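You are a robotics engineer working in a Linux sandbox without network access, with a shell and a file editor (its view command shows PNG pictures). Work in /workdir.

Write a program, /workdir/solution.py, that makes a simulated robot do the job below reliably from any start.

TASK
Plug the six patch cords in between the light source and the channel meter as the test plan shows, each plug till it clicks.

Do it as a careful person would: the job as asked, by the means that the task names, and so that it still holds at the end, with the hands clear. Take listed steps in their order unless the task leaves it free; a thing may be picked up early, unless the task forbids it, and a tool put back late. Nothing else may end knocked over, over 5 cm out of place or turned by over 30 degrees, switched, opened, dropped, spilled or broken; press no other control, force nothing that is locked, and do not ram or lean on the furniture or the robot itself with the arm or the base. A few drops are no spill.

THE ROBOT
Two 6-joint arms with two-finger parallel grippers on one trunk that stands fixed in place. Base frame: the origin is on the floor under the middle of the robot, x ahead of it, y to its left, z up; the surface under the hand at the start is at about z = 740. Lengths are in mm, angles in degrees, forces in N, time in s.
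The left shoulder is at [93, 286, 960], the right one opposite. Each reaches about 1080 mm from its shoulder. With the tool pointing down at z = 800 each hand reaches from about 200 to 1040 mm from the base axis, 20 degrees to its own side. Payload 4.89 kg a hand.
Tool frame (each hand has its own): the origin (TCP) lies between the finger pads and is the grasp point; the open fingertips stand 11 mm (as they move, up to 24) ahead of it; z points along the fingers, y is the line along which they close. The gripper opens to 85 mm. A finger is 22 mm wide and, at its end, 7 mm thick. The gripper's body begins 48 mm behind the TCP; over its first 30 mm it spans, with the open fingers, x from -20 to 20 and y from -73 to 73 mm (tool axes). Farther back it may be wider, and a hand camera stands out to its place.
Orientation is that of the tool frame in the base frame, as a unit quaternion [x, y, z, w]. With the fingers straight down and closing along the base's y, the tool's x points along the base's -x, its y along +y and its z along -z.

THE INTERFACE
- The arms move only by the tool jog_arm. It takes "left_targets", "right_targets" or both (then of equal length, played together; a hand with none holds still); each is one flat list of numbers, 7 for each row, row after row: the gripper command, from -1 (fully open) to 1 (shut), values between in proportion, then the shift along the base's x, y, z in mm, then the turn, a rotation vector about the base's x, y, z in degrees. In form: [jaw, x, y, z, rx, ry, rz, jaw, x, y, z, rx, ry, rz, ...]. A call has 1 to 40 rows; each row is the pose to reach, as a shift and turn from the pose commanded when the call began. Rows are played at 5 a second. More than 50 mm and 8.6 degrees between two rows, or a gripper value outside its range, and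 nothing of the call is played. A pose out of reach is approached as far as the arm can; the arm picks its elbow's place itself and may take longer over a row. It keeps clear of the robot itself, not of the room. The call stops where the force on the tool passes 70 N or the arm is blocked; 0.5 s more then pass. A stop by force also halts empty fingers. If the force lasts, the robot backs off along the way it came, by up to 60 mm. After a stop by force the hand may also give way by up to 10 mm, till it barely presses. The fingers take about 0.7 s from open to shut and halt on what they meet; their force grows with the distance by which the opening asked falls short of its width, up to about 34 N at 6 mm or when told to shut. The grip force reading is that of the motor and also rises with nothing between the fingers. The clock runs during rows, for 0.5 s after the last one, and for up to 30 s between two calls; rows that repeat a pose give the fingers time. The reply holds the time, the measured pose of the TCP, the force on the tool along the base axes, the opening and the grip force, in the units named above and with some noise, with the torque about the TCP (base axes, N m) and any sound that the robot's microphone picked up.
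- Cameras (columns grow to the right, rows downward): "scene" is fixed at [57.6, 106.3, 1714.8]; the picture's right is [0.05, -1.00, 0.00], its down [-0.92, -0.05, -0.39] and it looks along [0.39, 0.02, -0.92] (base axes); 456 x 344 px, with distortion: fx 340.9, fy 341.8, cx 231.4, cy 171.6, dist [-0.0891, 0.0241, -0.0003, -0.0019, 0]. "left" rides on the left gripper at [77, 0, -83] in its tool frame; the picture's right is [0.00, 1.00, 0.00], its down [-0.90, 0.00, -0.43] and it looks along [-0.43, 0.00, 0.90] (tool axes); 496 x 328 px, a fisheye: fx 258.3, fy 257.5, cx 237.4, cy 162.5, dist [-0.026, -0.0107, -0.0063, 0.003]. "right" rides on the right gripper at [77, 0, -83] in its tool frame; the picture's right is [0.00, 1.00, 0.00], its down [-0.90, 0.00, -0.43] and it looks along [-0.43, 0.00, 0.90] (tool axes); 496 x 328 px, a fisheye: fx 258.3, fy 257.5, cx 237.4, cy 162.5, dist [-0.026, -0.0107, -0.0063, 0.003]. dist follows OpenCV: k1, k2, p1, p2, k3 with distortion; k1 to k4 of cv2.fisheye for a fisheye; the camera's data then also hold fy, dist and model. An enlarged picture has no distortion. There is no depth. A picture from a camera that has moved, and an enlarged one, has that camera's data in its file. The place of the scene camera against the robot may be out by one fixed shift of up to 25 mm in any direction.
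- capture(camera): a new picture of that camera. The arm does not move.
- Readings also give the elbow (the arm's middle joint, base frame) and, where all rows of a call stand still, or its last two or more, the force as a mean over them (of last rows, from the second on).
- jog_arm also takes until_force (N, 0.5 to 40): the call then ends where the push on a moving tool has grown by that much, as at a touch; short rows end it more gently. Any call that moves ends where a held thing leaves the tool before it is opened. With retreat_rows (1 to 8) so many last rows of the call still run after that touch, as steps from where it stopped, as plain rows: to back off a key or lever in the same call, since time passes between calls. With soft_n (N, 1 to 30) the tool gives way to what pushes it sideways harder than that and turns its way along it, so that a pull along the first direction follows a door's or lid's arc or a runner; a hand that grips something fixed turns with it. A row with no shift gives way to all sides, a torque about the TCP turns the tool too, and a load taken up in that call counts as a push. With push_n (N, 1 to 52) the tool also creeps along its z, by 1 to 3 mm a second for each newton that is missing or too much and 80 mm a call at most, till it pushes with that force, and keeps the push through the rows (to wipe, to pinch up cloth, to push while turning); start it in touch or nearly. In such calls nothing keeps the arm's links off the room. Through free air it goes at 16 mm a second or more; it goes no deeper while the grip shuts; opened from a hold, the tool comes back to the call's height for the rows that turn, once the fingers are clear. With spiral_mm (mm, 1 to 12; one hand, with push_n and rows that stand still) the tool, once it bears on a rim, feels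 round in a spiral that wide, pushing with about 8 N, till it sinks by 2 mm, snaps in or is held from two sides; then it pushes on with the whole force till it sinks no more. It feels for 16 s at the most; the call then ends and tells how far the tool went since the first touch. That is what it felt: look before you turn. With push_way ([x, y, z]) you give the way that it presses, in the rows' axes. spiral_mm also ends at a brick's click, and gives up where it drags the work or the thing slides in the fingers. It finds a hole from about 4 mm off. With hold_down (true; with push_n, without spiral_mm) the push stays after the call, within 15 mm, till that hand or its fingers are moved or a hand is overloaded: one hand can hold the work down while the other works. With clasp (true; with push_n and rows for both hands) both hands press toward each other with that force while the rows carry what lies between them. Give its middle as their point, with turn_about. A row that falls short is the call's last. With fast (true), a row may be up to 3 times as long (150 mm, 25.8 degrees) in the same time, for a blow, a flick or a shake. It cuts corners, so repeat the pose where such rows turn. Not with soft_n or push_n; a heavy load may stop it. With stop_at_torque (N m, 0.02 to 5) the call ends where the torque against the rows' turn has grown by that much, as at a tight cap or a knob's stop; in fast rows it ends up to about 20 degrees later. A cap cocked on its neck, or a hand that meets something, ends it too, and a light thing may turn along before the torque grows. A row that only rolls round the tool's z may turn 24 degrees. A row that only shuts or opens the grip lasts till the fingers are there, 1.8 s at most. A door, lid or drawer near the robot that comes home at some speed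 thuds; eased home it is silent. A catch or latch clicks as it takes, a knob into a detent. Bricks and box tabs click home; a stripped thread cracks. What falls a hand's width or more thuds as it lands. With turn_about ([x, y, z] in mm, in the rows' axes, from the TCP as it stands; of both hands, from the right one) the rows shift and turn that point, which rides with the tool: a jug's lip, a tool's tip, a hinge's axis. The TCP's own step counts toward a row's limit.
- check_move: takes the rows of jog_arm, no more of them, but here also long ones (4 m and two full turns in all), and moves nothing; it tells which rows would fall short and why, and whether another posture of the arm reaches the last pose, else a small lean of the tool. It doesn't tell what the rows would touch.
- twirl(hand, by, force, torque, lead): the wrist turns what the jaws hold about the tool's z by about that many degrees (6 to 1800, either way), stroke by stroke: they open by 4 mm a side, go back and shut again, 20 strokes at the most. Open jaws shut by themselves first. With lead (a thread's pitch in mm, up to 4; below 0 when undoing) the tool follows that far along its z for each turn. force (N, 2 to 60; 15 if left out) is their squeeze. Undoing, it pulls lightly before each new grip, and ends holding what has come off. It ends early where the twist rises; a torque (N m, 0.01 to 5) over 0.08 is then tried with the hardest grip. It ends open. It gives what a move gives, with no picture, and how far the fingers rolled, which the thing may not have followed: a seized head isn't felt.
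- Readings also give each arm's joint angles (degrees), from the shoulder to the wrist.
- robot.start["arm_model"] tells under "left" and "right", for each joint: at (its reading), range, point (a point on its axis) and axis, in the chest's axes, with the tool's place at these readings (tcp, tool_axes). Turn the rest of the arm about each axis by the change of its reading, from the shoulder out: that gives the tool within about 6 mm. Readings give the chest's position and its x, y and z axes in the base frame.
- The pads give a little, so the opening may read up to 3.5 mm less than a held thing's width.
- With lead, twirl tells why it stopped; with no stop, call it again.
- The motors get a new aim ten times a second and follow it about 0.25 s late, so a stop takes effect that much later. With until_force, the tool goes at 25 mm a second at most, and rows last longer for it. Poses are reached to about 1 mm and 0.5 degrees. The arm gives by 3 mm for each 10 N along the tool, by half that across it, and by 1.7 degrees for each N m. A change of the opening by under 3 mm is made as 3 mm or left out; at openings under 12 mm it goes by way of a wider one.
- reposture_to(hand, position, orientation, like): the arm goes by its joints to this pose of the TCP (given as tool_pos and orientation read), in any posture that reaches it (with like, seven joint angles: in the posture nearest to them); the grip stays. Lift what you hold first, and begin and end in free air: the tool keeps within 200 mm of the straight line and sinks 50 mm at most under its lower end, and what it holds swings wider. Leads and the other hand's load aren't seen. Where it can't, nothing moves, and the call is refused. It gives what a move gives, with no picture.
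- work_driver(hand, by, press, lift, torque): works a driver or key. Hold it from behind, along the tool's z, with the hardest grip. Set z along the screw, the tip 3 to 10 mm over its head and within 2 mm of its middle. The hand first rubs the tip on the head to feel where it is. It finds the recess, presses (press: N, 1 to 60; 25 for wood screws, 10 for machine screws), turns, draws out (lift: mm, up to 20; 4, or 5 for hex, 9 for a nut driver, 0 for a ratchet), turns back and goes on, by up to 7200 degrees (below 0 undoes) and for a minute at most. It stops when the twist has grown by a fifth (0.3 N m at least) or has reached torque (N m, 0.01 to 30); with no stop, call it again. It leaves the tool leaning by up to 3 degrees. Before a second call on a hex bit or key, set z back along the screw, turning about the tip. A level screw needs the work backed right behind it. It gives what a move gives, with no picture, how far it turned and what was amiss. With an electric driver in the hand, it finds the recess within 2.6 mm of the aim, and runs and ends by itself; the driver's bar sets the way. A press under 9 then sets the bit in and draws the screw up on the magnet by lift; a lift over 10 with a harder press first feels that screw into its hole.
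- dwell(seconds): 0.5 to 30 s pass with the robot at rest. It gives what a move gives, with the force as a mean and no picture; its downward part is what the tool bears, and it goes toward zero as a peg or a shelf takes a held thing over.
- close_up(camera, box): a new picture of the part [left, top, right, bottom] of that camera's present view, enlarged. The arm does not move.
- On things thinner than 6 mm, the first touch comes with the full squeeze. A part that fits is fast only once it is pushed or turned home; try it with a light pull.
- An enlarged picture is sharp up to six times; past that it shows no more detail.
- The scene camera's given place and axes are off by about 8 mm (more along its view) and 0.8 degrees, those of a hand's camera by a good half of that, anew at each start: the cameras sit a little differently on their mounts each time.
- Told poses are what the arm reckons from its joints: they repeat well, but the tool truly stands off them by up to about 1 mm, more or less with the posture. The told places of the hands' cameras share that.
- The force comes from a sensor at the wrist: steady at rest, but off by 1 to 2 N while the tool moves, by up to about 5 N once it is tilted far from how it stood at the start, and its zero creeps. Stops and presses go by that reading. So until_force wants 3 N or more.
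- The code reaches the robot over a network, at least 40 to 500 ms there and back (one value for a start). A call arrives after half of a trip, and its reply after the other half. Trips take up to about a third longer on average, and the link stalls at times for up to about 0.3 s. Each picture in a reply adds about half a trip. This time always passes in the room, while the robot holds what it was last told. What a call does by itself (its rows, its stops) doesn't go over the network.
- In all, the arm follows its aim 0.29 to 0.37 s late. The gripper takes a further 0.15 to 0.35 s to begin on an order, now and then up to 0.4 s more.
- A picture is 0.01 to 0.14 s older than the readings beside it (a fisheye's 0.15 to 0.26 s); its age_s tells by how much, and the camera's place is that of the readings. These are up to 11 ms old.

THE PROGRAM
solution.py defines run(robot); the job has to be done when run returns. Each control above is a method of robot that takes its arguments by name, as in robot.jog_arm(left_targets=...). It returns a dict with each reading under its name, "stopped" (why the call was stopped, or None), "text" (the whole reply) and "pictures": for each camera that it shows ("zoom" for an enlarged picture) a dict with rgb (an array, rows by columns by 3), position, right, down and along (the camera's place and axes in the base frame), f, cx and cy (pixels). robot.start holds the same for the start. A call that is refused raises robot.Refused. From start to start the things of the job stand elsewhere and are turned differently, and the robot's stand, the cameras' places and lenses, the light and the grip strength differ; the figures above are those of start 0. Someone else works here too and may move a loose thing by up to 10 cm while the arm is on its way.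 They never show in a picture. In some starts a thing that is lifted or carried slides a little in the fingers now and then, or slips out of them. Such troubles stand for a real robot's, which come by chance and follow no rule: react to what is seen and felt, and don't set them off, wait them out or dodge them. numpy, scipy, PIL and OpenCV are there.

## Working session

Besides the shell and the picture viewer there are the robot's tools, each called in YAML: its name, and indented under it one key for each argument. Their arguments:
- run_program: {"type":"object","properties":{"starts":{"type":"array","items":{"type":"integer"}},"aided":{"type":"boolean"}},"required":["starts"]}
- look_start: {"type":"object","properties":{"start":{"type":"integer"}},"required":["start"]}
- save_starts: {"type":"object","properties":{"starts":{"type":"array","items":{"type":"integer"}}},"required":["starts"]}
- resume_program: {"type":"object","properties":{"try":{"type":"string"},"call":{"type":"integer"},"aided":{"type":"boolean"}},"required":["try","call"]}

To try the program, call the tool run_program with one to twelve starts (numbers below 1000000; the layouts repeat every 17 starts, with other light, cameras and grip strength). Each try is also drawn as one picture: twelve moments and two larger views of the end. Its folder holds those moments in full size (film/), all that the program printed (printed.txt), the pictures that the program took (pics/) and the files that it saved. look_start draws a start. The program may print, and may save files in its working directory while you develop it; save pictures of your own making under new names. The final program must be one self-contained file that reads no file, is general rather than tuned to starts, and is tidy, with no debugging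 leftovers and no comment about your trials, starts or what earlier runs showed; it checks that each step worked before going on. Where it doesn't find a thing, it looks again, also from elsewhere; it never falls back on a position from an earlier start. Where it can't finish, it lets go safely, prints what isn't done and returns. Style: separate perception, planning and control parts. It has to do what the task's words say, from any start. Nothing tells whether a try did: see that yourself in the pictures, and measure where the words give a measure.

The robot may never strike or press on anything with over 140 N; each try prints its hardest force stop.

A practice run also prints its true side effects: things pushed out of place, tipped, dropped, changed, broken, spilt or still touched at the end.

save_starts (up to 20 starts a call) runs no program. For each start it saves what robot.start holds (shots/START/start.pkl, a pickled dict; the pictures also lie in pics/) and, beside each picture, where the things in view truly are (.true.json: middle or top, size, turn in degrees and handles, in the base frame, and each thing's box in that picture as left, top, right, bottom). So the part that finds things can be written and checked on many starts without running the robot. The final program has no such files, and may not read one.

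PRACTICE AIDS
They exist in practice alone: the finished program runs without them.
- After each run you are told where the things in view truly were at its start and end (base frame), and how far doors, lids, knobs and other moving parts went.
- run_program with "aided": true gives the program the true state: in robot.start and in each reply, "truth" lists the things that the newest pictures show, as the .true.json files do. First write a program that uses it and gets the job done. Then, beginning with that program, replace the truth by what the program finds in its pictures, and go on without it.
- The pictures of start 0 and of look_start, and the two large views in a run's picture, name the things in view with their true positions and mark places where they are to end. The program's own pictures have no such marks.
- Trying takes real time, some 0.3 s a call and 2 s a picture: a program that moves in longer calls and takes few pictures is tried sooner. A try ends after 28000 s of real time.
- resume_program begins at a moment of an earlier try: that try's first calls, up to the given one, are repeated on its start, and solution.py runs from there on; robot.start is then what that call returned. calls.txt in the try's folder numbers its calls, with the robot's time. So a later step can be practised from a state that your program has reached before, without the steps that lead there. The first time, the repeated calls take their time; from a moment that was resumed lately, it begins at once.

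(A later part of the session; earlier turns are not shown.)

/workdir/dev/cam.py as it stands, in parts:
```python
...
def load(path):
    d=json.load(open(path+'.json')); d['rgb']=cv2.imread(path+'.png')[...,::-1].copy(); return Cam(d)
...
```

```bash
cd /workdir && cat src/p_job.py
```

```text
# ----------------------------------------------------------------------------------------------
# Control: the job
# ----------------------------------------------------------------------------------------------
PARKED = {"left": Pose(np.array([420.0, 540.0, 1090.0]), tool_axes(0, 0)),
          "right": Pose(np.array([420.0, -540.0, 1090.0]), tool_axes(0, 0))}
MOST_ROUNDS, MOST_TRIES = 26, 6
SEATED_GAP = 2.0


class Job:
    def __init__(self, robot):
        self.arms = {side: Arm(robot, side) for side in PARKED}
        self.arm = self.arms["right"]
        self.scene = Scene()
        self.hold = None
        self.tries = Counter()
        self.troubles = {}

    def use(self, arm):
        """Only one arm is over the bench at a time."""
        if arm is not self.arm:
            self.arm.travel(PARKED[self.arm.side], FULL_OPENING)
            self.arm = arm
        return arm

    def arms_for(self, *points):
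        """Both arms, the one first that suits these places; the arm at work keeps on where both do."""
        aside = np.mean([point[1] for point in points]) + (60 if self.arm.side == "left" else -60)
        return [self.arms[side] for side in (("left", "right") if aside > 0 else ("right", "left"))]

    def attempt(self, subject, step, *arguments):
        """Do a step; after a setback, note it and get the hand clear. Returns whether the step worked."""
        try:
            step(*arguments)
            return True
        except Setback as trouble:
            dbg("SETBACK", trouble)  #DBG
            self.troubles[subject] = str(trouble)
            self.recover()
            return False

    def recover(self):
        """Put down what the hand holds and get it clear."""
        arm, scene, hold = self.arm, self.scene, self.hold
        self.hold = None
        if hold is not None and arm.opening > PLUG_THICKNESS - 1.0:
            plug = arm.pose @ hold.pose
            if plug.p[2] > BENCH_Z + 25:
                near = max(60.0 - scene.room(plug.p), 0.0)
                arm.feel(arm.aim.shifted([-near, 0, 0]), limit=PUSH_LIMIT, step=3.0)
                with suppress(Setback):
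                    return lay_down(arm, scene, hold, self.tries[hold.plug.colour])
            set_down(arm)
        elif arm.aim.p[2] < CLEAR_Z:
            let_go(arm)

    def survey(self):
        """Find the instruments, calibrate both cameras and read the test plan."""
        panels, labels = find_panels(self.use(self.arms["left"])), [None, None]
        for index, arm in enumerate(self.arms.values()):
            panels[index], labels[index] = study_panel(self.use(arm), panels[index])
        self.scene.panels = panels
        self.scene.plan = read_card(self.arm, self.scene.middle, labels)

    def hindrance(self, plug, socket):
        """What speaks against doing this plug now. One that is hemmed in is freed first, while there is room."""
        hemmed_in = abs(plug.pose.yaw) < MOST_YAW and not insertion_grips(self.scene, plug, ())
        other_arm = self.arms_for(plug.middle, self.scene.seat(socket).p)[0] is not self.arm
        tries = self.tries[plug.colour]
        return (0.8 * plug.clutter + 6 * max(0.8 - plug.score, 0) + 0.1 * other_arm - 8.0 * (hemmed_in and tries < 3)
                + 0.7 * max(tries - 2, 0) + 100 * (tries >= MOST_TRIES))

    def open_colours(self):
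        return [colour for colour in HUES if self.scene.waiting(colour) and self.tries[colour] < MOST_TRIES]

    def advance(self):
        """Plug in one plug, or bring one to where it can be taken."""
        look_over_bench(self.arm, self.scene)
        plug, socket = choose_task(self.scene, self.hindrance)
        if plug is not None and plug.colour in self.open_colours():
            colour = plug.colour
        else:
            plug, colour = None, min(self.open_colours(), key=self.tries.__getitem__)
        self.tries[colour] += 1
        dbg("=====", colour, socket, "try", self.tries[colour])  #DBG
        if plug is None:
            self.attempt(colour, self.search, colour)
        else:
            self.attempt(colour, self.connect, plug, socket)

    def search(self, colour):
        """A plug that is not seen on the bench may stick in a socket; else its cord leads to it."""
        if self.tries[colour] % 2 == 0 or not self.inspect():
            self.draw_out(colour, None)

    def find_grip(self, arms, plug, socket):
        """The best grip that one of the arms reaches, that arm, and whether it serves to plug the plug in."""
        scene, loose = self.scene, self.scene.others(plug)
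        for arm, grip in itertools.product(arms, insertion_grips(scene, plug, loose)):
            home = scene.seat(socket) @ squared(grip.pose.inverse @ plug.pose).inverse
            if arm.reaches(grip.pose.shifted(UP * 100), grip.pose, grip.hover, home.shifted(UP * CARRY_RISE), home):
                return grip, arm, True
        for arm, grip in itertools.product(arms, shifting_grips(scene, plug, loose)):
            if arm.reaches(grip.pose.shifted(UP * 100), grip.pose):
                return grip, arm, False
        return None, None, False

    def connect(self, plug, socket):
        scene, attempt = self.scene, self.tries[plug.colour] - 1
        grip, arm, _ = self.find_grip(self.arms_for(plug.middle, scene.seat(socket).p), plug, socket)
        if grip is None or attempt % 3 == 2 and plug.clutter > 0.5:
            return self.draw_out(plug.colour, plug)
        view, seen = look_from_above(self.use(arm), scene, plug)
        seen = look_from_behind(arm, scene, view, seen, grip.pose.shifted(seen.middle - plug.middle + UP * HOVER_HEIGHT))
        scene.loose = scene.others(plug)
        grip, _, serves = self.find_grip([arm], seen, socket)
        if grip is None:
            return self.draw_out(seen.colour, seen)
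        clutter = clutter_layer(view, seen, view.clear_of(scene.cases(), 2), 1.5)
        hold = self.hold = close_on(arm, seen, grip, plan_approach(scene, view, clutter, seen, grip, attempt))
        view = work_free(arm, hold, overhang(view, clutter, seen))
        if serves and not hold.on_edge:
            measure_hold(arm, hold, view)
            bring_to(arm, scene, hold, socket)
            insert(arm, scene, hold, socket)
            self.leave_in(socket)
        else:
            lay_down(arm, scene, hold, attempt)
            self.hold = None

    def leave_in(self, socket):
        self.hold = None
        self.scene.plugged.add(socket)
        self.tries[self.scene.plan[socket]] = 0
        let_go(self.arm)

    def draw_out(self, colour, plug):
        """Draw a plug that is hemmed in, covered or out of sight into the open by its cord."""
        for grip, shift in plan_drags(self.scene, colour, plug)[:8]:
            for arm in self.arms_for(grip.pose.p):
                if arm.reaches(grip.pose.shifted(UP * 100), grip.pose, grip.pose.shifted(shift)):
                    dbg("drag", arm.side, grip.pose.p, euler(grip.pose), shift)  #DBG
                    self.scene.mistaken.clear()
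                    return drag(self.use(arm), grip, shift)
        raise Setback("the plug can be taken neither by its body nor by its cord")

    def press_home(self, socket, gap):
        """Grip a plug that sticks in its socket without being fast, and push it in till it clicks."""
        arm, scene, seat = self.arm, self.scene, self.scene.seat(socket)
        plug = Plug(scene.plan[socket], seat.nudged([-gap, 0, 0]), 1.0)
        grip = Grip(grip_at(plug.middle, tool_axes(seat.yaw, TILTS[0]), depth=2.0), WORK_OPENING)
        arm.travel(grip.hover, grip.opening)
        hold = self.hold = close_on(arm, plug, grip, [])
        if not push_in(arm, hold, seat):
            draw_back(arm, hold, seat)
            insert(arm, scene, hold, socket)
        self.leave_in(socket)

    def inspect(self):
        """Look at every socket and press home what is not fast. Returns whether anything was amiss."""
        scene, amiss = self.scene, False
        for index, panel in enumerate(scene.panels):
            arm = self.use(self.arms_for(panel.p)[0])
            gaps = look_at_seats(arm, scene, index, SEATED_GAP)
            dbg("inspect", index, {s[1]: g and round(float(g), 1) for s, g in gaps.items()})  #DBG
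            for socket, gap in gaps.items():
                sits = gap is not None and gap < SEATED_GAP
                if (not sits) if socket in scene.plugged else gap is not None:
                    amiss = True
                    scene.plugged.discard(socket)
                    if gap is not None:
                        self.attempt(scene.plan[socket], self.press_home, socket, gap)
        return amiss

    def work(self):
        if any(self.attempt("bench", self.survey) for _ in range(3)):
            for _ in range(MOST_ROUNDS):
                if self.open_colours():
                    self.attempt("bench", self.advance)
                elif self.attempt("bench", self.finish) and self.finished:
                    break
        with suppress(Setback):
            self.arm.travel(PARKED[self.arm.side], FULL_OPENING)
        self.report()

    def finish(self):
        self.finished = not self.inspect()

    def report(self):
        scene = self.scene
        if not scene.plan:
            print(f"Not done: no cord is plugged in, since {self.troubles['bench']}.")
        for socket in sorted(set(scene.plan) - scene.plugged):
            colour = scene.plan[socket]
            print(f"Not done: the {colour} cord is not in socket {socket[1] + 1} from the left on the "
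                  f"{('left', 'right')[socket[0]]} instrument; {self.troubles.get(colour, 'it was not got to')}.")
        if scene.plan and len(scene.plugged) == len(scene.plan):
            print("All six cords are plugged in as the test plan shows.")


def run(robot):
    Job(robot).work()
```

```bash
cd /workdir && cat src/b_view.py src/d_plugs.py
```

```text
# ----------------------------------------------------------------------------------------------
# Perception: pictures
# ----------------------------------------------------------------------------------------------
def ramp(value, low, high):
    return np.clip((value - low) / (high - low), 0.0, 1.0)


class View:
    """A picture with its camera. `mount` is the camera's true pose in the pose that is told."""

    def __init__(self, picture, mount=IDENTITY):
        self.picture = picture
        axes = np.array([picture["right"], picture["down"], picture["along"]], float).T
        self.told = Pose(np.array(picture["position"], float), Rotation.from_matrix(axes).as_matrix())
        self.pose = self.told @ mount
        self.size = np.array(picture["rgb"].shape[1::-1])
        self.focal = np.array([picture["f"], picture.get("fy", picture["f"])], float)
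        self.centre = np.array([picture["cx"], picture["cy"]], float)
        self.colours = {}

    def pixels(self, local):
        """Pixels of points that are given in the camera's axes."""
        if self.picture.get("model") == "fisheye":
            radius = np.hypot(local[..., 0], local[..., 1]) + 1e-9
            angle = np.arctan2(radius, local[..., 2])
            bent = angle * np.polyval([*np.asarray(self.picture["dist"])[3::-1], 1.0], angle ** 2)
            return local[..., :2] * (bent / radius)[..., None] * self.focal + self.centre
        return local[..., :2] / np.maximum(local[..., 2:], 1e-3) * self.focal + self.centre

    def project(self, points):
        return self.pixels(self.pose.inverse(points))

    def on_level(self, pixels, z):
        """Where the rays of an enlarged picture's pixels meet the height z."""
        flat = (np.asarray(pixels, float) - self.centre) / self.focal
        rays = np.concatenate([flat, np.ones_like(flat[..., :1])], -1) @ self.pose.R.T
        return self.pose.p + rays * (z - self.pose.p[2]) / rays[..., 2:]

    def shows(self, pixels, margin=0):
        return np.all((pixels >= margin) & (pixels <= self.size - 1 - margin), axis=-1)

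    def clear_of(self, solids, margin=0):
        """A layer that is 0 where the convex solids (given by their corners) are seen, and 1 elsewhere."""
        mask = np.ones(self.size[::-1], np.uint8)
        for solid in solids:
            if np.all(self.pose.inverse(solid)[:, 2] > 20):
                cv2.fillConvexPoly(mask, cv2.convexHull(np.rint(self.project(solid)).astype(np.int32)), 0)
        return cv2.erode(mask, np.ones((2 * margin + 1, 2 * margin + 1), np.uint8)).astype(np.float32)

    def mm_per_pixel(self, point):
        return self.pose.inverse(point)[..., 2] / self.focal[0]

    @staticmethod
    def read(layer, pixels, outside=0.0):
        return ndimage.map_coordinates(layer, [pixels[..., 1], pixels[..., 0]], order=1, cval=outside)

    def sample(self, layer, points, outside=0.0):
        return self.read(layer, self.project(points), outside)

    @cached_property
    def rgb(self):
        return cv2.GaussianBlur(np.asarray(self.picture["rgb"], np.float32) / 255, (0, 0), 0.8)

    @cached_property
    def hsv(self):
        return np.moveaxis(cv2.cvtColor(self.rgb, cv2.COLOR_RGB2HSV), -1, 0)

    @cached_property
    def grey(self):
        return self.rgb.mean(axis=2)

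    @cached_property
    def whiteness(self):
        return self.rgb.min(axis=2)

    @cached_property
    def pale(self):
        """Rises from the bench to a plug's white and cream parts."""
        return (self.whiteness + self.rgb[..., :2].min(axis=2)) / 2

    @cached_property
    def light(self):
        """How surely each pixel is white or cream, from 0 to 1."""
        bench = np.percentile(self.pale, 35)
        return ramp(self.pale, bench + 0.08, bench + 0.25) * ramp(self.hsv[1], 0.45, 0.32)

    @cached_property
    def teal(self):
        return self.rgb[..., 1] - self.rgb[..., 0]

    @cached_property
    def bezel(self):
        hue, saturation, _ = self.hsv
        return ramp(np.abs(hue - HUES["aqua"]), 24, 12) * ramp(saturation, 0.15, 0.4)

    def tint(self, name):
        """The saturation of all that has roughly a cord's hue, in light and shade alike."""
        if ("tint", name) not in self.colours:
            hue, _, value = self.hsv
            near = ramp(np.abs(wrap(hue - HUES[name])), 55, 40)
            self.colours["tint", name] = near * (value - self.whiteness) / (value + 0.08)
        return self.colours["tint", name]

    def colour(self, name):
        """How surely each pixel has a cord's colour, from 0 to 1."""
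        if name not in self.colours:
            hue, saturation, value = self.hsv
            if name in ("orange", "yellow"):
                # Where red is clipped, orange drifts toward yellow; yellow clips in green as well.
                border = 37 + 9 * ramp(value, 0.96, 0.995) * ramp(self.rgb[..., 1], 0.88, 0.8)
                hue = wrap(hue)
                near = (ramp(hue, 0, 10) * ramp(hue - border, 2, -2) if name == "orange"
                        else ramp(hue, 80, 66) * ramp(hue - border, -2, 2))
            else:
                width = {"green": 30, "aqua": 20, "blue": 20, "violet": 35}[name]
                near = ramp(np.abs(hue - HUES[name]), width, width - 8)
            least = {"orange": 0.38, "yellow": 0.3, "blue": 0.33}.get(name, 0.22)
            self.colours[name] = (near * ramp(saturation, least, least + 0.13) * ramp(value, 0.1, 0.2))
        return self.colours[name]


@dataclass
class Edges:
    """Edge points seen in one view: each model point belongs on the line through `pixels` across `normals`."""
    view: View
    points: np.ndarray
    pixels: np.ndarray
    normals: np.ndarray
    mm_per_pixel: np.ndarray
    sought: int

    def misfit(self, pose, mount=None):
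        camera = self.view.pose if mount is None else self.view.told @ mount
        seen = self.view.pixels((camera.inverse @ pose)(self.points))
        return np.sum((seen - self.pixels) * self.normals, axis=1) * self.mm_per_pixel


def find_edges(view, layer, pose, points, along, outward, reach, contrast):
    """Look from model edge points, across the edge, for the steepest fall of a layer toward the outside."""
    at = view.project(pose(points))
    tangent = view.project(pose(points + 0.1 * along)) - at
    normals = tangent[:, ::-1] * [1, -1] / (np.linalg.norm(tangent, axis=1, keepdims=True) + 1e-9)
    normals *= np.sign(np.sum((view.project(pose(points + 0.1 * outward)) - at) * normals, axis=1))[:, None]
    scale = view.mm_per_pixel(pose(points))
    if not len(points):
        return Edges(view, points, at, normals, scale, 0)
    count = int(np.ceil(2 * max(reach / np.median(scale), 1.5))) + 3
    steps = np.arange(-count, count + 1) * 0.5
    lines = at[:, None] + steps[:, None] * normals[:, None]
    side = normals[:, None, ::-1] * [1, -1]
    profile = sum(view.read(layer, lines + k * side, np.nan) for k in (-1.5, 0, 1.5)) / 3
    fall = np.nan_to_num(profile[:, :-4] - profile[:, 4:])
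    best = 1 + np.argmax(fall[:, 1:-1], axis=1)
    before, peak, after = (fall[np.arange(len(fall)), best + k] for k in (-1, 0, 1))
    good = (peak > contrast) & (peak >= before) & (peak >= after) & view.shows(at, 3)
    offset = steps[best + 2] + 0.25 * (before - after) / np.minimum(before - 2 * peak + after, -1e-6)
    return Edges(view, points[good], (at + offset[:, None] * normals)[good], normals[good], scale[good], len(points))


def fit_pose(pose, edges, slack, softness, pivot=(0, 0, 0)):
    """Move a pose onto the edges. `slack` is how far each of its six coordinates may be off (0: fixed)."""
    slack = np.asarray(slack, float)
    free = slack > 0

    def moved(values):
        step = np.zeros(6)
        step[free] = values
        return pose.nudged(step[:3], step[3:], pivot)

    def residuals(values):
        trial = moved(values)
        misfit = np.concatenate([e.misfit(trial) for e in edges])
        return np.concatenate([damped(misfit / softness), values / slack[free]])

    return moved(least_squares(residuals, np.zeros(free.sum()), max_nfev=30).x)


def damped(residuals):
    """Residuals whose squares follow the Cauchy loss, so that stray edges count little."""
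    return np.sign(residuals) * np.sqrt(np.log1p(residuals ** 2))


def agreement(edges, pose):
    """The share of the edge points sought that were found where the pose has them."""
    found = sum(np.sum(np.abs(e.misfit(pose)) < np.maximum(0.3, 0.8 * e.mm_per_pixel)) for e in edges)
    return float(found / max(sum(e.sought for e in edges), 1))


# ----------------------------------------------------------------------------------------------
# Perception: plugs
# ----------------------------------------------------------------------------------------------
def slab(xs, half):
    return grid(xs, [-half[0], half[0]], [-half[1], half[1]])


def hoop(x, radius):
    angles = np.linspace(0, 2 * np.pi, 16, endpoint=False)
    return np.stack([np.full(16, x), radius * np.cos(angles), radius * np.sin(angles)], axis=1)


BODY = np.vstack([slab([0, 1.8 - BODY_LENGTH], BODY_HALF), slab([-BODY_LENGTH], (5.5, 4.2))])
TIPS = np.vstack([slab([0, TIP_LENGTH - 1.4], TIP_HALF), slab([TIP_LENGTH], (4.8, 1.6))])
BOOT = np.vstack([hoop(-BODY_LENGTH, 3.5), hoop(-31.0, 3.3), hoop(BOOT_END, 2.05)])


@dataclass(eq=False)
class Plug:
    colour: str
    pose: Pose
    score: float
    clutter: float = 0.0

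    @property
    def middle(self):
        return self.pose(PLUG_MIDDLE)

    @property
    def roll(self):
        """How far it is turned about its axis from lying flat, be it on one broad face or the other."""
        return float((np.degrees(np.arctan2(self.pose.R[2, 1], self.pose.R[2, 2])) + 90) % 180 - 90)

    @property
    def on_edge(self):
        return abs(self.roll) > 55.0

    @property
    def lies_flat(self):
        return abs(self.middle[2] - RESTING_Z) < 1.3 and abs(self.pose.pitch) < 3.0 and abs(self.roll) < 10.0


def silhouette(view, pose, part):
    """Points on the outline of a convex part as the view sees it, with the directions along and out of it."""
    corners = part[cv2.convexHull(view.project(pose(part)).astype(np.float32), returnPoints=False).ravel()]
    points, along = [], []
    for a, b in zip(corners, np.roll(corners, -1, axis=0)):
        length = np.linalg.norm(b - a)
        count = max(1, int(length / 1.2))
        points += [a + (b - a) * (k + 0.5) / count for k in range(count)]
        along += [(b - a) / length] * count
    points = np.array(points)
    return points, np.array(along), points - part.mean(axis=0)


def plug_edges(view, colour, pose, reach, held):
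    """The plug's outline in a view. A held plug is mirrored in the pads, so its sides are left out."""
    points, along, outward = silhouette(view, pose, BODY)
    sure = np.abs(along[:, 1]) > (0.9 if held else -1.0)
    edges = [find_edges(view, view.tint(colour), pose, points[sure], along[sure], outward[sure], reach, 0.06)]
    off_body = view.clear_of([pose(BODY)], 3)
    for part in (TIPS, BOOT):
        points, along, outward = silhouette(view, pose, part)
        sure = view.sample(off_body, pose(points)) > 0.99
        edges.append(find_edges(view, view.pale, pose, points[sure], along[sure], outward[sure], reach, 0.05))
    return edges


def refine_plug(views, colour, pose, slack, held=False, reaches=(2.5, 1.2, 0.6)):
    """Fit a plug's pose to its outline; returns it with the share of the outline that agrees."""
    for reach in reaches:
        edges = [e for view in views for e in plug_edges(view, colour, pose, reach, held)]
        pose = fit_pose(pose, edges, slack, reach / 4, PLUG_MIDDLE)
    return pose, agreement(edges, pose)


def best_fit(views, colour, guesses, slack, held=False):
    return max((refine_plug(views, colour, guess, slack, held) for guess in guesses), key=lambda fit: fit[1])


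def fit_held(view, colour, guess):
    """The pose of a plug between the pads, where it can slide and pitch."""
    slack = [2, 0.5, 2, 0, 6, 0]
    fit = refine_plug([view], colour, guess, slack, held=True)
    if fit[1] > 0.6:
        return fit
    guesses = [guess.nudged([x, 0, z], [0, pitch, 0], PLUG_MIDDLE) for x, z, pitch in grid([-4, 0, 4], [-3, 0, 3], [-12, 0, 12])]
    return best_fit([view], colour, guesses, slack, held=True)


def plug_scores(view, colour, places):
    """How much a plug of that colour seems to lie at each (x, y, yaw) of its middle."""
    def mean(layer, xs, ys):
        return view.sample(layer, placed(grid(xs, ys) - PLUG_MIDDLE[:2], places, RESTING_Z)).mean(axis=1)

    own, light = view.colour(colour), view.light
    body = mean(own, [-24, -17, -10, -3], [-4, 0, 4]) - mean(own, [-23, -13, -3], [-12, 12]) - mean(own, [5], [-4, 4])
    tips = mean(light, [5, 8], [-4, -2, 2, 4]) - mean(light, [15], [-3, 3])
    boot = mean(light, [-32, -36, -40], [0]) - mean(light, [-33, -39], [-5.5, 5.5])
    return 0.5 * body + 0.25 * tips + 0.25 * boot


def find_plugs(view, colour, shown):
    """The plugs of one colour that lie on the bench, in the part of the view that `shown` marks."""
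    scale = view.mm_per_pixel(view.on_level(view.size / 2, BENCH_Z))
    density = cv2.GaussianBlur((view.colour(colour) * shown).astype(np.float32), (0, 0), 3.5 / scale)
    peaks = np.argwhere((density > 0.55) & (density == ndimage.maximum_filter(density, int(16 / scale))))
    plugs = []
    for row, column in sorted(peaks, key=lambda peak: -density[tuple(peak)])[:10]:
        best = np.append(view.on_level([column, row], RESTING_Z)[:2], 0.0)
        for shifts, turns in ((span(-12.5, 12.5, 2.5), np.arange(-180, 180, 10)), (span(-2.4, 2.4, 0.8), span(-8, 8, 2))):
            places = best + grid(shifts, shifts, turns)
            scores = plug_scores(view, colour, places)
            best = places[scores >= scores.max() - 0.01]
            best = best[np.argmin(np.linalg.norm(best - best.mean(axis=0), axis=1))]
        pose = level_pose(*best[:2], RESTING_Z, best[2]).nudged(-PLUG_MIDDLE)
        plugs.append(Plug(colour, pose, float(scores.max())))
    return distinct(plugs)


def distinct(plugs):
    """The plugs, best first, without second sightings."""
    kept = []
    for plug in sorted(plugs, key=lambda plug: -plug.score):
        if all(plug.colour != k.colour or np.linalg.norm(plug.middle - k.middle) > 11.0 for k in kept):
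            kept.append(plug)
    return kept


def measure_lying(above, behind, plug):
    """A plug's exact pose from two views; its score is the agreement. Its cord may hold it rolled or tail up."""
    def fitted(attitudes):
        guesses = [plug.pose.nudged([0, 0, rise], [0, dip, 0], PLUG_MIDDLE).nudged(twist=[roll, 0, 0])
                   for rise, dip, roll in attitudes]
        return Plug(plug.colour, *best_fit([above, behind], plug.colour, guesses, [3, 3, 3, 15, 10, 10]))

    found = fitted([(0, 0, 0)])
    if found.score < 0.7 or not found.lies_flat:
        found = fitted([(0, 0, 0), (3, 0, 0), (6, 0, 0)]
                       + [(abs(dip) / 3.2 + rise, dip, roll) for dip in (-10, 0, 11, 22)
                          for roll, rise in ((0, 0), (30, 2.6), (-30, 2.6), (60, 3.1), (-60, 3.1), (90, 1.5))])
    if found.lies_flat:
        level = level_pose(*found.pose.p[:2], RESTING_Z, found.pose.yaw)
        found.pose = refine_plug([behind], plug.colour, level, [1, 1, 0, 0, 0, 2], reaches=(1.2, 0.6))[0]
    return found


def measure_gap(view, colour, seat):
    """How far a plug stands out of its seat, or None where no plug of that colour is in it."""
    guesses = [seat.nudged([-gap, 0, 0]) for gap in (0.0, 3.5, 7.0, 10.0)]
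    pose, share = best_fit([view], colour, guesses, [3, 1, 0, 0, 0, 1])
    top = view.sample(view.tint(colour), pose(grid(span(-23, -3, 4), [-4, 0, 4], [BODY_HALF[1]])))
    dbg("gap", colour, (seat.inverse @ pose).p, share, np.mean(top > 0.15))  #DBG
    return -(seat.inverse @ pose).p[0] if share > 0.35 and np.mean(top > 0.15) > 0.5 else None


def clutter_layer(view, plug, shown, margin):
    """Where cords and other plugs are seen, leaving out the plug itself and the root of its cord."""
    own = [plug.pose(BODY), plug.pose(slab([BOOT_END - 30, BOOT_END], (6, 3)))]
    outside = view.clear_of(own, int(np.ceil(margin / view.mm_per_pixel(plug.middle))))
    layer = np.max([view.colour(name) * (outside if name == plug.colour else 1) for name in HUES], axis=0)
    return cv2.morphologyEx((layer * shown).astype(np.float32), cv2.MORPH_OPEN,
                            np.ones((max(2, int(1.3 / view.mm_per_pixel(plug.middle))),) * 2, np.uint8))


def cord_over(view, colour, pose):
    """The share of a plug's body and tips that a cord of another colour hides."""
    top = pose(np.vstack([grid(span(-25, 0, 1), span(-5, 5, 1), [BODY_HALF[1]]), grid(span(3, 8, 1), span(-4, 4, 1), [TIP_HALF[1]])]))
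    others = [name for name in HUES if abs(wrap(HUES[name] - HUES[colour])) > 40]
    return float(np.mean(np.max([view.sample(view.colour(name), top) for name in others], axis=0) > 0.5))


class Chart:
    """The cords' colours over a part of the bench, as seen from above in one or more views."""
    STEP = 1.5

    def __init__(self, views, shown, low, high):
        self.low = np.asarray(low, float)
        axes = [np.arange(a, b, self.STEP) for a, b in zip(low, high)]
        self.cells = grid(*axes, [BENCH_Z + 2.0]).reshape(len(axes[0]), len(axes[1]), 3)
        aside = [np.where(view.shows(view.project(self.cells), 2),
                          np.linalg.norm(self.cells - view.pose.p, axis=-1), np.inf) for view in views]
        nearest = np.argmin(aside, axis=0)
        self.layers = {name: np.choose(nearest, [view.sample(view.colour(name) * mask, self.cells)
                                                 for view, mask in zip(views, shown)]) for name in HUES}

    def read(self, layer, points):
        index = (np.asarray(points)[..., :2] - self.low) / self.STEP
        return ndimage.map_coordinates(layer, np.moveaxis(index, -1, 0), order=1)

    def trace(self, colour, start):
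        """Places (x, y, yaw away from `start`) on a cord where it runs straight, and how far along each lies."""
        cord = self.layers[colour] > 0.4
        bridged = cv2.dilate(cord.astype(np.uint8), cv2.getStructuringElement(cv2.MORPH_ELLIPSE, (7, 7))) > 0
        along = np.where(np.linalg.norm(self.cells[..., :2] - start[:2], axis=-1) < 5.0, 0.0, np.inf)
        reached = along == 0
        for count in range(1, int(CORD_LENGTH / self.STEP)):
            front = ndimage.binary_dilation(reached, np.ones((3, 3)) if count % 2 else None) & bridged & ~reached
            if not front.any():
                break
            along[front] = count * self.STEP
            reached |= front
        points, along = self.cells[cord & reached][:, :2], along[cord & reached]
        places, distances = [], []
        for distance in np.arange(12.0, along.max(initial=0.0), 6.0):
            near = np.abs(along - distance) < 9.0
            if near.sum() >= 10:
                middle = points[near].mean(axis=0)
                _, spread, axes = np.linalg.svd(points[near] - middle, full_matrices=False)
                way = axes[0] * np.sign(((points[near] - middle) @ axes[0]) @ along[near])
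                if spread[1] / np.sqrt(near.sum()) < 1.6:
                    places.append([*middle, np.degrees(np.arctan2(way[1], way[0]))])
                    distances.append(distance)
        return np.reshape(places, (-1, 3)), np.array(distances)
```

```bash
cd /workdir && cat dev/brief.py dev/calls.py dev/show.py dev/tail.py dev/build.sh; head -70 runs/013_start14/log.txt | cut -c1-220
```

```text
import sys,re
def nums(s): return [float(x) for x in re.findall(r'-?\d+\.\d+',s)]
for run in sys.argv[1:]:
    print('##',run); out=''
    for l in open(f'/workdir/runs/{run}/log.txt'):
        w=l.split()
        if len(w)<2: continue
        k=w[1]; n=nums(l)
        if k=='=====': out+=f"\n{w[0]:>4} {w[2][:3]}{'ABCDEF123456'[int(w[3][1])*6+int(w[4][0])] if w[3]!='None' else '?'} t{w[-1]}"
        elif k=='route' and w[2]!='1': out+=f' route{w[2]}'
        elif k=='behind': out+=f' @{w[0]}({n[0]:.0f},{n[1]:.0f},{n[3]:.0f}'+('' if 'True' in l else f' z{n[2]-740:.0f} p{n[4]:.0f} r{n[5]:.0f} s{n[6]:.1f}')+')'
        elif k in('drag','spiral','lay'): out+=f' {k.upper()}'
        elif k=='down' and n[2]>1.5: out+=f' short{n[2]:.0f}'
        elif k=='free' and n[0]>0: out+=f' back{n[0]:.0f}'
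        elif k=='closed' and abs(n[0]-13.65)>.35: out+=f' closed{w[2]}'
        elif k=='start': out+=' |'
        elif k=='push': out+=f' {-n[0]:.1f}/{-n[3]:.0f}N'+('*' if 'snap' in l else '')+('s' if 'True' in l else '')
        elif k=='SETBACK': out+=' !'+' '.join(w[2:]).replace('the plug ','')[:22]
        elif k=='inspect' or 'Traceback' in l or 'Error' in l: out+='\n'+l.strip()[:200]
    print(out)
import sys,pickle,numpy as np,re
run=sys.argv[1]; a=int(sys.argv[2]) if len(sys.argv)>2 else 1; b=int(sys.argv[3]) if len(sys.argv)>3 else 10**6
only=len(sys.argv)>4
start,calls=pickle.load(open(f'/workdir/runs/{run}/rec.pkl','rb'))
for i,(name,kw,r,dt) in enumerate(calls,1):
    if not a<=i<=b: continue
    side='left' if 'left_targets' in kw or kw.get('camera')=='left' or kw.get('hand')=='left' else 'right'
    note=' '.join(f'{k}={str(r[k])[:110]}' for k in r if r[k] and ('short' in k or k in('stopped','heard')))
    if only and (not note or 'as much as' in note): continue
    if name=='close_up': print(i,'zoom',kw['box']); continue
    t=kw.get(side+'_targets',[])
    print(i,name[:3],side[0],len(t)//7,np.round(t[-7:],1).tolist() if len(t) else '',{k:v for k,v in kw.items() if 'targets' not in k} or '',r.get(side+'_tool_pos'),r.get(side+'_wrist_force'),r.get(side+'_opening'),note,f'{dt:.0f}s')
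import sys; sys.path.insert(0,'/workdir/dev'); exec(open('/workdir/dev/lib.py').read())
if os.path.exists('/workdir/v/a.png'): os.remove('/workdir/v/a.png')
r=Rec(sys.argv[1]); ids=[]
for a in sys.argv[4:]:
    ids+=list(range(int(a.split('-')[0]),int(a.split('-')[-1])+1))
r.show(ids,int(sys.argv[2]),float(sys.argv[3]))
print(len(r.idx),len(r.files),[i for i in r.idx if r.pic(i) is None][:30])


# ---- development only
import pickle, time, traceback
_LOG = []
_CALLS = []
def euler(pose): return Rotation.from_matrix(pose.R).as_euler("ZYX", degrees=True)
def _fmt(a):
    if isinstance(a, np.ndarray): return "[" + " ".join(f"{v:.2f}" for v in a.ravel()) + "]"
    if isinstance(a, (float, np.floating)): return f"{a:.2f}"
    return str(a)[:400]
def dbg(*args): _LOG.append(f"{len(_CALLS):4d} " + " ".join(_fmt(a) for a in args))
class _Recorder:
    def __init__(self, robot): self._robot = robot; self.start = robot.start; self.Refused = robot.Refused
    def __getattr__(self, name):
        def call(**kw):
            t = time.time(); reply = getattr(self._robot, name)(**kw)
            slim = {k: v for k, v in reply.items() if k != "pictures"}
            slim["pictures"] = {c: {k: v for k, v in p.items() if k != "rgb"} for c, p in reply.get("pictures", {}).items()}
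            _CALLS.append((name, kw, slim, time.time() - t))
            return reply
        return call
_run = run
def run(robot):
    t = time.time()
    try: _run(_Recorder(robot))
    except Exception: _LOG.append(traceback.format_exc()); print(traceback.format_exc()[-90:])
    finally:
        open("log.txt", "w").write("\n".join(_LOG) + "\n")
        pickle.dump((robot.start, _CALLS), open("rec.pkl", "wb"))
        print(f"real {time.time() - t:.0f} s, in calls {sum(c[3] for c in _CALLS):.0f} s")
#!/bin/bash
cd /workdir
if [ "$1" = final ]; then cat src/*.py | grep -v '#DBG' > solution.py; else cat src/*.py $1 dev/tail.py > solution.py; fi
python3 -c "compile(open('/workdir/solution.py').read(),'s','exec')" && wc -l solution.py
   5 rows [536.00 -75.50 785.00] -1.50 [0.99 0.97 0.91 0.98 0.98 0.78] [572.00 200.50 785.00] 0.00 [0.59 0.68 0.86 0.89 0.76 0.49]
  17 cal left [0.21 -3.74 3.23] [0.00 -0.57 0.42] [563.74 193.16 785.00] -1.34 1.00
  30 cal right [-0.07 -2.39 1.19] [0.53 -0.71 0.36] [529.59 -76.22 785.00] -1.81 1.00
  32 card 7.20 0 0.95 0.34 [2.00 1.00 4.00 0.00 5.00 3.00] [np.float32(0.9482306), np.float32(0.532117)]
  32 card 11.65 1 0.96 0.16 [3.00 0.00 1.00 2.00 4.00 5.00] [np.float32(0.49470085), np.float32(0.9588227)]
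  38 overview or1.00/0.0(472,332,20) or1.00/0.0(487,290,8) ye0.96/0.0(385,-155,-30) ye0.53/0.1(268,-390,-170) gr1.00/0.0(448,2,0) gr1.00/0.0(448,50,0) aq1.00/0.0(407,142,4) aq1.00/1.0(403,190,4) bl1.00/0.0(500,186,-14) b
  38 costs aq142>12:4.66 gr2>11:4.90 bl186>05:5.06 vi-52>03:5.41 vi-100>15:5.58 gr50>04:5.76
  38 ===== aqua (1, 2) try 1
  41 above [408.01 144.21 745.50] [4.00 0.00 0.00] 1.00
  43 behind [408.04 143.98 745.50] [4.74 0.00 0.00] 0.75 True
  44 route 1 [] grip [-175.26 15.00 -180.00] 22.00
  47 down [0.23 0.29 -0.04] [-0.05 -0.90 -0.79] False
  48 closed 13.60
  49 free 0.00 0.00
  49 gripped [0.82 0.13 0.00] 0.84 err [0.07 -0.00 -0.10] [-0.00 0.95 -0.00]
  50 carried 13.60 [-0.77 -0.71 -0.34]  None
  51 panel 1 [0.33 -0.26 0.00] 0.10 1.00
  53 inhand [0.35 0.01 -0.09] [0.00 -2.68 -0.00] 0.76 slide [1.13 0.13 0.57]
  55 inhand [-0.10 0.10 0.03] [0.00 0.05 0.00] 0.75 slide [0.03 0.04 0.04]
  55 socket [0.00 0.41 0.15] 0.50
  58 start [-13.46 -0.49 -0.61] [-0.19 -0.01 0.52]
  59   push [-3.31 0.01 -0.14] [0.08 -0.29 -1.59]  True
  63 inhand [-0.06 0.31 -0.21] [0.00 -0.15 -0.00] 0.78 slide [0.25 0.22 0.20]
  63 socket [0.00 0.08 0.08] 0.48
  66 start [-13.01 -0.71 -0.85] [-0.25 0.09 -0.05]
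  67   push [-3.17 -0.17 -0.01] [-1.05 0.21 0.26]  True
  71 inhand [0.01 -0.14 -0.10] [0.00 -0.05 0.00] 0.78 slide [0.08 0.08 0.07]
  71 socket [0.00 -0.40 0.26] 0.41
  74 start [-12.88 0.58 -0.91] [0.34 -0.02 0.11]
  75   push [-3.21 0.53 -0.03] [-0.18 0.89 0.29]  True
  79 inhand [-0.17 0.19 0.00] [-0.00 0.10 0.00] 0.76 slide [0.08 0.10 0.11]
  79 socket [0.00 0.18 -0.04] 0.54
  82 start [-13.63 -0.00 0.24] [0.19 -0.14 -0.21]
  83   push [-3.61 0.08 0.06] [-1.04 0.50 -0.37]  True
  85 SETBACK the plug did not click
  87 lay [446.83 88.47 745.50] [0.00 0.00 0.00]
  88 carried 13.60 [0.50 -0.90 -1.00]  None
  98 overview or1.00/0.0(472,332,20) or1.00/0.0(487,290,8) ye0.96/0.0(385,-155,-30) ye0.52/0.1(270,-390,-172) gr1.00/0.0(448,3,0) gr1.00/0.0(448,50,0) aq1.00/0.0(445,86,0) aq1.00/1.0(403,190,14) bl1.00/0.0(500,186,-14) b
  98 costs gr50>04:4.29 bl186>05:4.29 gr3>11:4.44 aq86>12:4.66 vi-52>03:4.76 or290>02:5.32
  98 ===== green (0, 4) try 1
 102 above [447.65 51.98 745.50] [0.00 0.00 0.00] 1.00
 104 behind [447.70 52.06 745.50] [0.00 0.00 0.00] 0.76 True
 105 route 1 [] grip [-180.00 15.00 -180.00] 22.00
 108 down [0.19 -0.55 0.06] [1.09 -0.57 0.28] False
 109 closed 13.60
 110 free 0.00 0.00
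 110 gripped [0.12 -0.02 0.00] 0.84 err [-0.53 -0.01 0.19] [0.00 1.53 -0.00]
 111 carried 13.60 [0.51 -0.34 -0.70]  None
 112 panel 0 [-0.23 0.00 0.00] 0.04 1.00
 114 inhand [-0.17 0.25 0.43] [0.00 0.33 -0.00] 0.81 slide [0.33 0.27 0.23]
 114 SETBACK the plug has slid too far in the fingers
 116 lay [446.72 128.47 745.50] [0.00 0.00 0.00]
 117 carried 13.60 [0.90 0.00 -0.10]  None
 127 overview or1.00/0.0(472,333,22) or1.00/0.0(486,291,8) ye1.00/0.0(361,-197,-32) ye1.00/0.0(386,-156,-30) gr1.00/0.0(447,127,0) gr1.00/0.0(448,3,-14) aq1.00/0.0(446,88,-2) aq1.00/0.8(403,191,14) bl1.00/0.0(500,187,-14
 127 costs gr127>04:3.43 aq88>12:3.78 gr3>11:3.78 or291>02:4.24 aq191>00:4.35 bl187>05:4.43
 127 ===== green (0, 4) try 2
 130 above [447.11 128.15 745.50] [0.00 0.00 0.00] 1.00
 132 behind [447.22 128.09 745.50] [-0.01 0.00 0.00] 0.79 True
 133 route 1 [] grip [179.99 15.00 180.00] 22.00
 136 down [0.18 0.21 -0.64] [0.83 -0.52 -0.49] False
 137 closed 13.60
 138 free 0.00 0.00
 138 gripped [0.16 -0.00 0.00] 0.84 err [-0.53 -0.01 0.20] [0.00 1.54 -0.00]
 139 carried 13.60 [0.96 -0.24 -0.60]  None
 140 panel 0 [-0.03 0.15 0.00] 0.01 1.00
 142 inhand [0.88 -0.32 -0.42] [0.00 0.03 0.00] 0.81 slide [0.38 0.15 0.11]
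 142 SETBACK the plug has slid too far in the fingers
 144 lay [446.71 48.55 745.50] [0.00 0.00 0.00]
 145 carried 13.60 [1.10 -0.40 -0.40]  None
 155 overview or1.00/0.0(487,292,10) or1.00/0.0(472,334,22) ye1.00/0.0(361,-196,-32) ye1.00/0.0(386,-155,-30) gr1.00/0.0(447,48,0) gr1.00/0.0(448,4,-20) aq1.00/1.0(404,191,16) aq1.00/0.0(446,88,0) bl1.00/0.0(510,234,-12)
```

```bash
cd /workdir && python3 dev/calls.py 013_start14 56 68; python3 - <<'E'
import pickle
start,calls=pickle.load(open('/workdir/runs/013_start14/rec.pkl','rb'))
print(calls[58][2]['text'])
print(len(calls[58][1]['left_targets' if 'left_targets' in calls[58][1] else 'right_targets'])//7)
E
```

```text
56 jog r 5 [1.0, 10.0, 0.1, 0.0, 0.0, 0.0, 0.0] {'until_force': 7.0} [495.9, -56.7, 807.8] [-1.0, -0.6, -0.2] 13.6  4s
57 jog r 3 [1.0, -0.1, -0.6, -0.4, -0.1, 0.3, 0.2]  [496.2, -57.3, 807.5] [-0.9, -0.1, -1.3] 13.6  2s
58 jog r 3 [1.0, -0.4, 0.0, -0.1, 0.2, -0.2, -0.2]  [495.4, -57.9, 806.8] [-0.8, -0.3, -0.5] 13.6  2s
59 jog r 38 [1.0, 18.0, -0.5, 0.0, 0.0, 0.0, 0.0] {'until_force': np.float64(17.0)} [505.7, -57.7, 807.4] [-0.7, -0.7, -2.1] 13.6 stopped=stopped in row 33 (right hand): the force on the tool changed by as much as was asked; the commanded pose now  13s
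60 jog r 2 [1.0, 0.0, 0.0, 0.0, 0.0, 0.0, 0.0]  [505.6, -57.5, 807.3] [-0.8, -0.6, -1.5] 13.6  2s
61 jog r 19 [1.0, -13.8, 0.4, 0.0, 0.0, 0.0, 0.0]  [492.2, -57.5, 807.0] [0.3, -0.6, -0.3] 13.6  8s
62 jog r 3 [1.0, -6.1, 0.8, 0.5, -0.2, -0.0, -0.0] {'until_force': 7.0} [486.4, -57.1, 807.7] [0.1, -0.6, -0.3] 13.6  3s
63 zoom [202, 155, 284, 277]
64 jog r 5 [1.0, 10.0, -0.2, 0.0, 0.0, 0.0, 0.0] {'until_force': 7.0} [495.4, -56.8, 807.8] [-1.4, -0.7, 0.0] 13.6  4s
65 jog r 3 [1.0, 0.4, -0.4, -0.4, 0.1, -0.1, 0.3]  [496.7, -57.2, 807.7] [-1.1, -0.6, -0.4] 13.6  2s
66 jog r 3 [1.0, -0.9, -0.0, -0.3, -0.1, -0.1, -0.3]  [495.9, -57.8, 806.6] [-0.7, -0.5, -0.6] 13.6  2s
67 jog r 38 [1.0, 17.5, -0.5, 0.0, 0.0, 0.0, 0.0] {'until_force': np.float64(17.0)} [505.7, -57.6, 807.4] [-1.8, -0.3, -0.4] 13.6 stopped=stopped in row 32 (right hand): the force on the tool changed by as much as was asked; the commanded pose now  12s
68 jog r 2 [1.0, 0.0, 0.0, 0.0, 0.0, 0.0, 0.0]  [505.6, -57.4, 807.4] [-0.3, -2.8, -0.3] 13.6  1s
time: 96.7
left_tool_pos: [419.7, 539.6, 1090.4]
left_orientation: [-0.002, 1.0, -0.001, 0.001]
left_wrist_force: [0.2, -0.6, 0.0]
left_ft_torque: [0.08, 0.03, 0.0]
left_opening: 85.3
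left_grip_force: 0.0
left_joint angles: [-39.1, -18.7, 0.0, 113.1, 94.4, 89.9, -39.0]
left_elbow: [-41.1, 327.9, 1362.9]
right_tool_pos: [505.7, -57.7, 807.4]
right_orientation: [0.015, 0.994, 0.003, 0.105]
right_wrist_force: [-0.7, -0.7, -2.1]
right_ft_torque: [0.09, -0.02, 0.03]
right_opening: 13.6
right_grip_force: 40.8
right_joint angles: [28.0, 26.2, 0.0, 117.4, 154.4, 95.5, 29.3]
right_elbow: [223.0, -326.0, 1341.0]
right joints allow a turn about the tool's z of: [140.0, -200.0]
chest position: [0.2, -0.2, 960.1]
chest axes: [[1.0, 0.0, -0.0001], [0.0, 1.0, 0.0], [0.0001, 0.0, 1.0]]
stopped in row 33 (right hand): the force on the tool changed by as much as was asked; the commanded pose now lies on the row's line, as far along as the tool got
38
```

```bash
cd /workdir && python3 dev/brief.py 013_start22 013_start26 | cut -c1-230
```

```text
## 013_start22

  38 aquA t1 @44(506,120,-8) | -0.3/10N*
  68 greE t1 @73(506,16,2) | -0.5/10N*
  97 gre2 t1 @102(508,-32,2) !has slid too far in th LAY
 125 gre2 t2 @130(455,9,7) | -0.7/12N*
 154 bluF t1 @159(513,182,-4) | 3.9/1Ns | 3.9/1Ns | 4.0/1Ns | 4.4/2Ns !did not click LAY
 210 bluF t2 @215(517,231,-7) | -0.9/12N*
 237 vioD t1 @242(517,-67,2) | -0.3/14N*
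 266 aqu3 t1 @271(499,72,-12) | -0.8/12N*
 295 oraC t1 @300(495,274,-4) back10 | -0.8/12N*
 325 yelB t1 @330(497,-156,-3) | -0.2/14N*
 355 vio6 t1 @363(520,-114,-17) | 3.8/2Ns | 3.2/-0Ns | 3.4/4Ns | -0.6/11N*
 411 blu5 t1 @416(526,33,-20) | 3.9/1Ns | 3.9/1Ns | 3.9/1Ns | 3.8/1Ns !did not click LAY
 469 yel1 t1 @474(460,-147,-35 z9 p-2 r86 s0.7) closed10.80 LAY
 492 yel1 t2 @497(512,37,49 z8 p5 r2 s0.9) !has slid too far in th LAY
 520 yel1 t3 @525(505,47,38 z7 p2 r0 s0.8) !has slid too far in th LAY
 548 ora4 t1 @556(498,322,-4) | -0.7/11N*
 581 blu5 t2 @587(454,-94,-6 z8 p-1 r29 s0.9) | 4.5/-1Ns | 4.7/1Ns | 5.0/4Ns | 3.9/-0Ns !did not click LAY
 639 blu5 t3 @644(484,-160,-6 z8 p-0 r23 s0.9) | 3.8/0Ns | 4.4/3Ns | 3.3/0Ns | 3.6/-1Ns !did not click LAY
 699 yel1 t4 @704(510,43,61) !has slid too far in th LAY
 727 blu5 t4 @732(484,-160,-12 z8 p-1 r23 s0.8) | 3.6/2Ns | 3.6/-1Ns | 4.3/3Ns | 3.6/1Ns !did not click LAY
 783 yel1 t5 @788(510,47,39) !has slid too far in th LAY
 811 yel1 t6 @816(500,60,50) !has slid too far in th LAY
 839 blu5 t5 @844(484,-160,-11 z7 p-1 r21 s0.8) | 4.0/1Ns | 3.5/0Ns | 3.8/0Ns | 4.3/2Ns !did not click LAY
 901 blu5 t6 @906(483,-161,-1 z8 p-0 r19 s0.9) | 3.7/3Ns | 4.4/1Ns | 4.2/1Ns | 4.1/1Ns !did not click LAY
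960 inspect 0 {0: 0.2, 1: -0.4, 2: -0.2, 3: -0.1, 4: -0.1, 5: 0.1}
969 inspect 1 {0: None, 1: -1.6, 2: -0.0, 3: -0.2, 4: None, 5: -0.0}
## 013_start26

  38 oraC t1 DRAG
  55 vioD t1 @60(419,-114,20) | -0.7/10N*
  84 gre2 t1 @89(453,-57,-9) | -0.6/12N*
 113 aqu3 t1 @118(491,26,-3) | -0.5/12N*
 142 aquA t1 @153(493,74,-4) | 3.7/3Ns | 3.9/2Ns | 3.5/2Ns | 3.7/2Ns !did not click LAY
 203 greE t1 @208(461,-10,-10) | -0.9/11N*
 234 yel1 t1 @239(462,-200,0) | 3.6/2Ns | 2.6/2Ns | -1.7/10N*
 281 vio6 t1 @286(433,-151,-40 z7 p0 r-2 s0.9) | 0.4/2Ns | 1.0/15N*
 320 bluF t1 @331(491,189,10) | 4.2/2Ns | 3.8/2Ns | 3.9/1Ns | 4.3/1Ns !did not click LAY
 384 bluF t2 @389(463,26,-0 z7 p5 r-5 s0.8) | 2.3/2Ns | 1.9/2Ns | 2.0/1Ns | 2.5/-0Ns !did not click LAY
 444 bluF t3 @450(425,101,19 z8 p5 r-5 s0.7) | 3.1/1Ns | 3.4/1Ns | 3.5/2Ns | 3.4/2Ns !did not click LAY
 503 oraC t2 @508(453,266,11) | 3.7/1Ns | 4.0/1Ns | 3.6/1Ns | 3.6/2Ns !did not click LAY
 561 oraC t3 @566(451,185,2 z7 p3 r-5 s0.8) | 3.8/0Ns | 3.8/4Ns | 3.5/2Ns | 3.7/1Ns !did not click LAY
 619 bluF t4 @624(462,26,0 z8 p7 r-1 s0.8) | 1.7/17Ns | 2.2/1Ns | 2.2/1Ns | 1.5/17Ns !did not click LAY
 681 oraC t4 @686(436,251,21 z7 p3 r2 s0.8) | 2.9/1Ns | 3.0/1Ns | 3.4/2Ns | 3.0/1Ns !did not click LAY
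 741 oraC t5 @746(452,185,4 z8 p5 r-4 s0.8) | 3.9/1Ns | 4.6/1Ns | 4.0/2Ns | 3.3/2Ns !did not click LAY
 801 yelB t1 @806(459,-248,-6 z7 p3 r-6 s0.8) | 3.1/2Ns | 2.9/0Ns | 3.4/1Ns | 2.1/17Ns !did not click LAY
 859 yelB t2 @864(420,-294,0 z7 p4 r7 s0.8) | 2.9/1Ns | -1.0/10N*
 895 oraC t6 @900(437,253,20 z10 p14 r1 s0.8) | 2.9/2Ns | 2.5/2Ns | 2.3/2Ns | 2.9/1Ns !did not click LAY
 959 bluF t5 @964(425,101,18 z8 p5 r-4 s0.7) route4 closed13.10 back54 !the cord holds back LAY
 989 bluF t6 DRAG
1006 aquA t2 @1011(432,148,-11) back16 | 3.2/-1Ns | 3.1/2Ns | 2.7/-1Ns | 2.8/0Ns !did not click LAY
1067 aquA t3 @1072(462,36,-2 z11 p10 r20 s0.8) | 3.0/1Ns | 3.1/1Ns | 3.5/0Ns | 3.6/1Ns !did not click LAY
1125 aquA t4 @1130(430,151,-19 z19 p38 r0 s0.7) !has slid too far in th LAY
1153 aquA t5 @1158(461,30,-15 z8 p4 r85 s0.7) closed10.80 LAY
1176 aquA t6 DRAG
```

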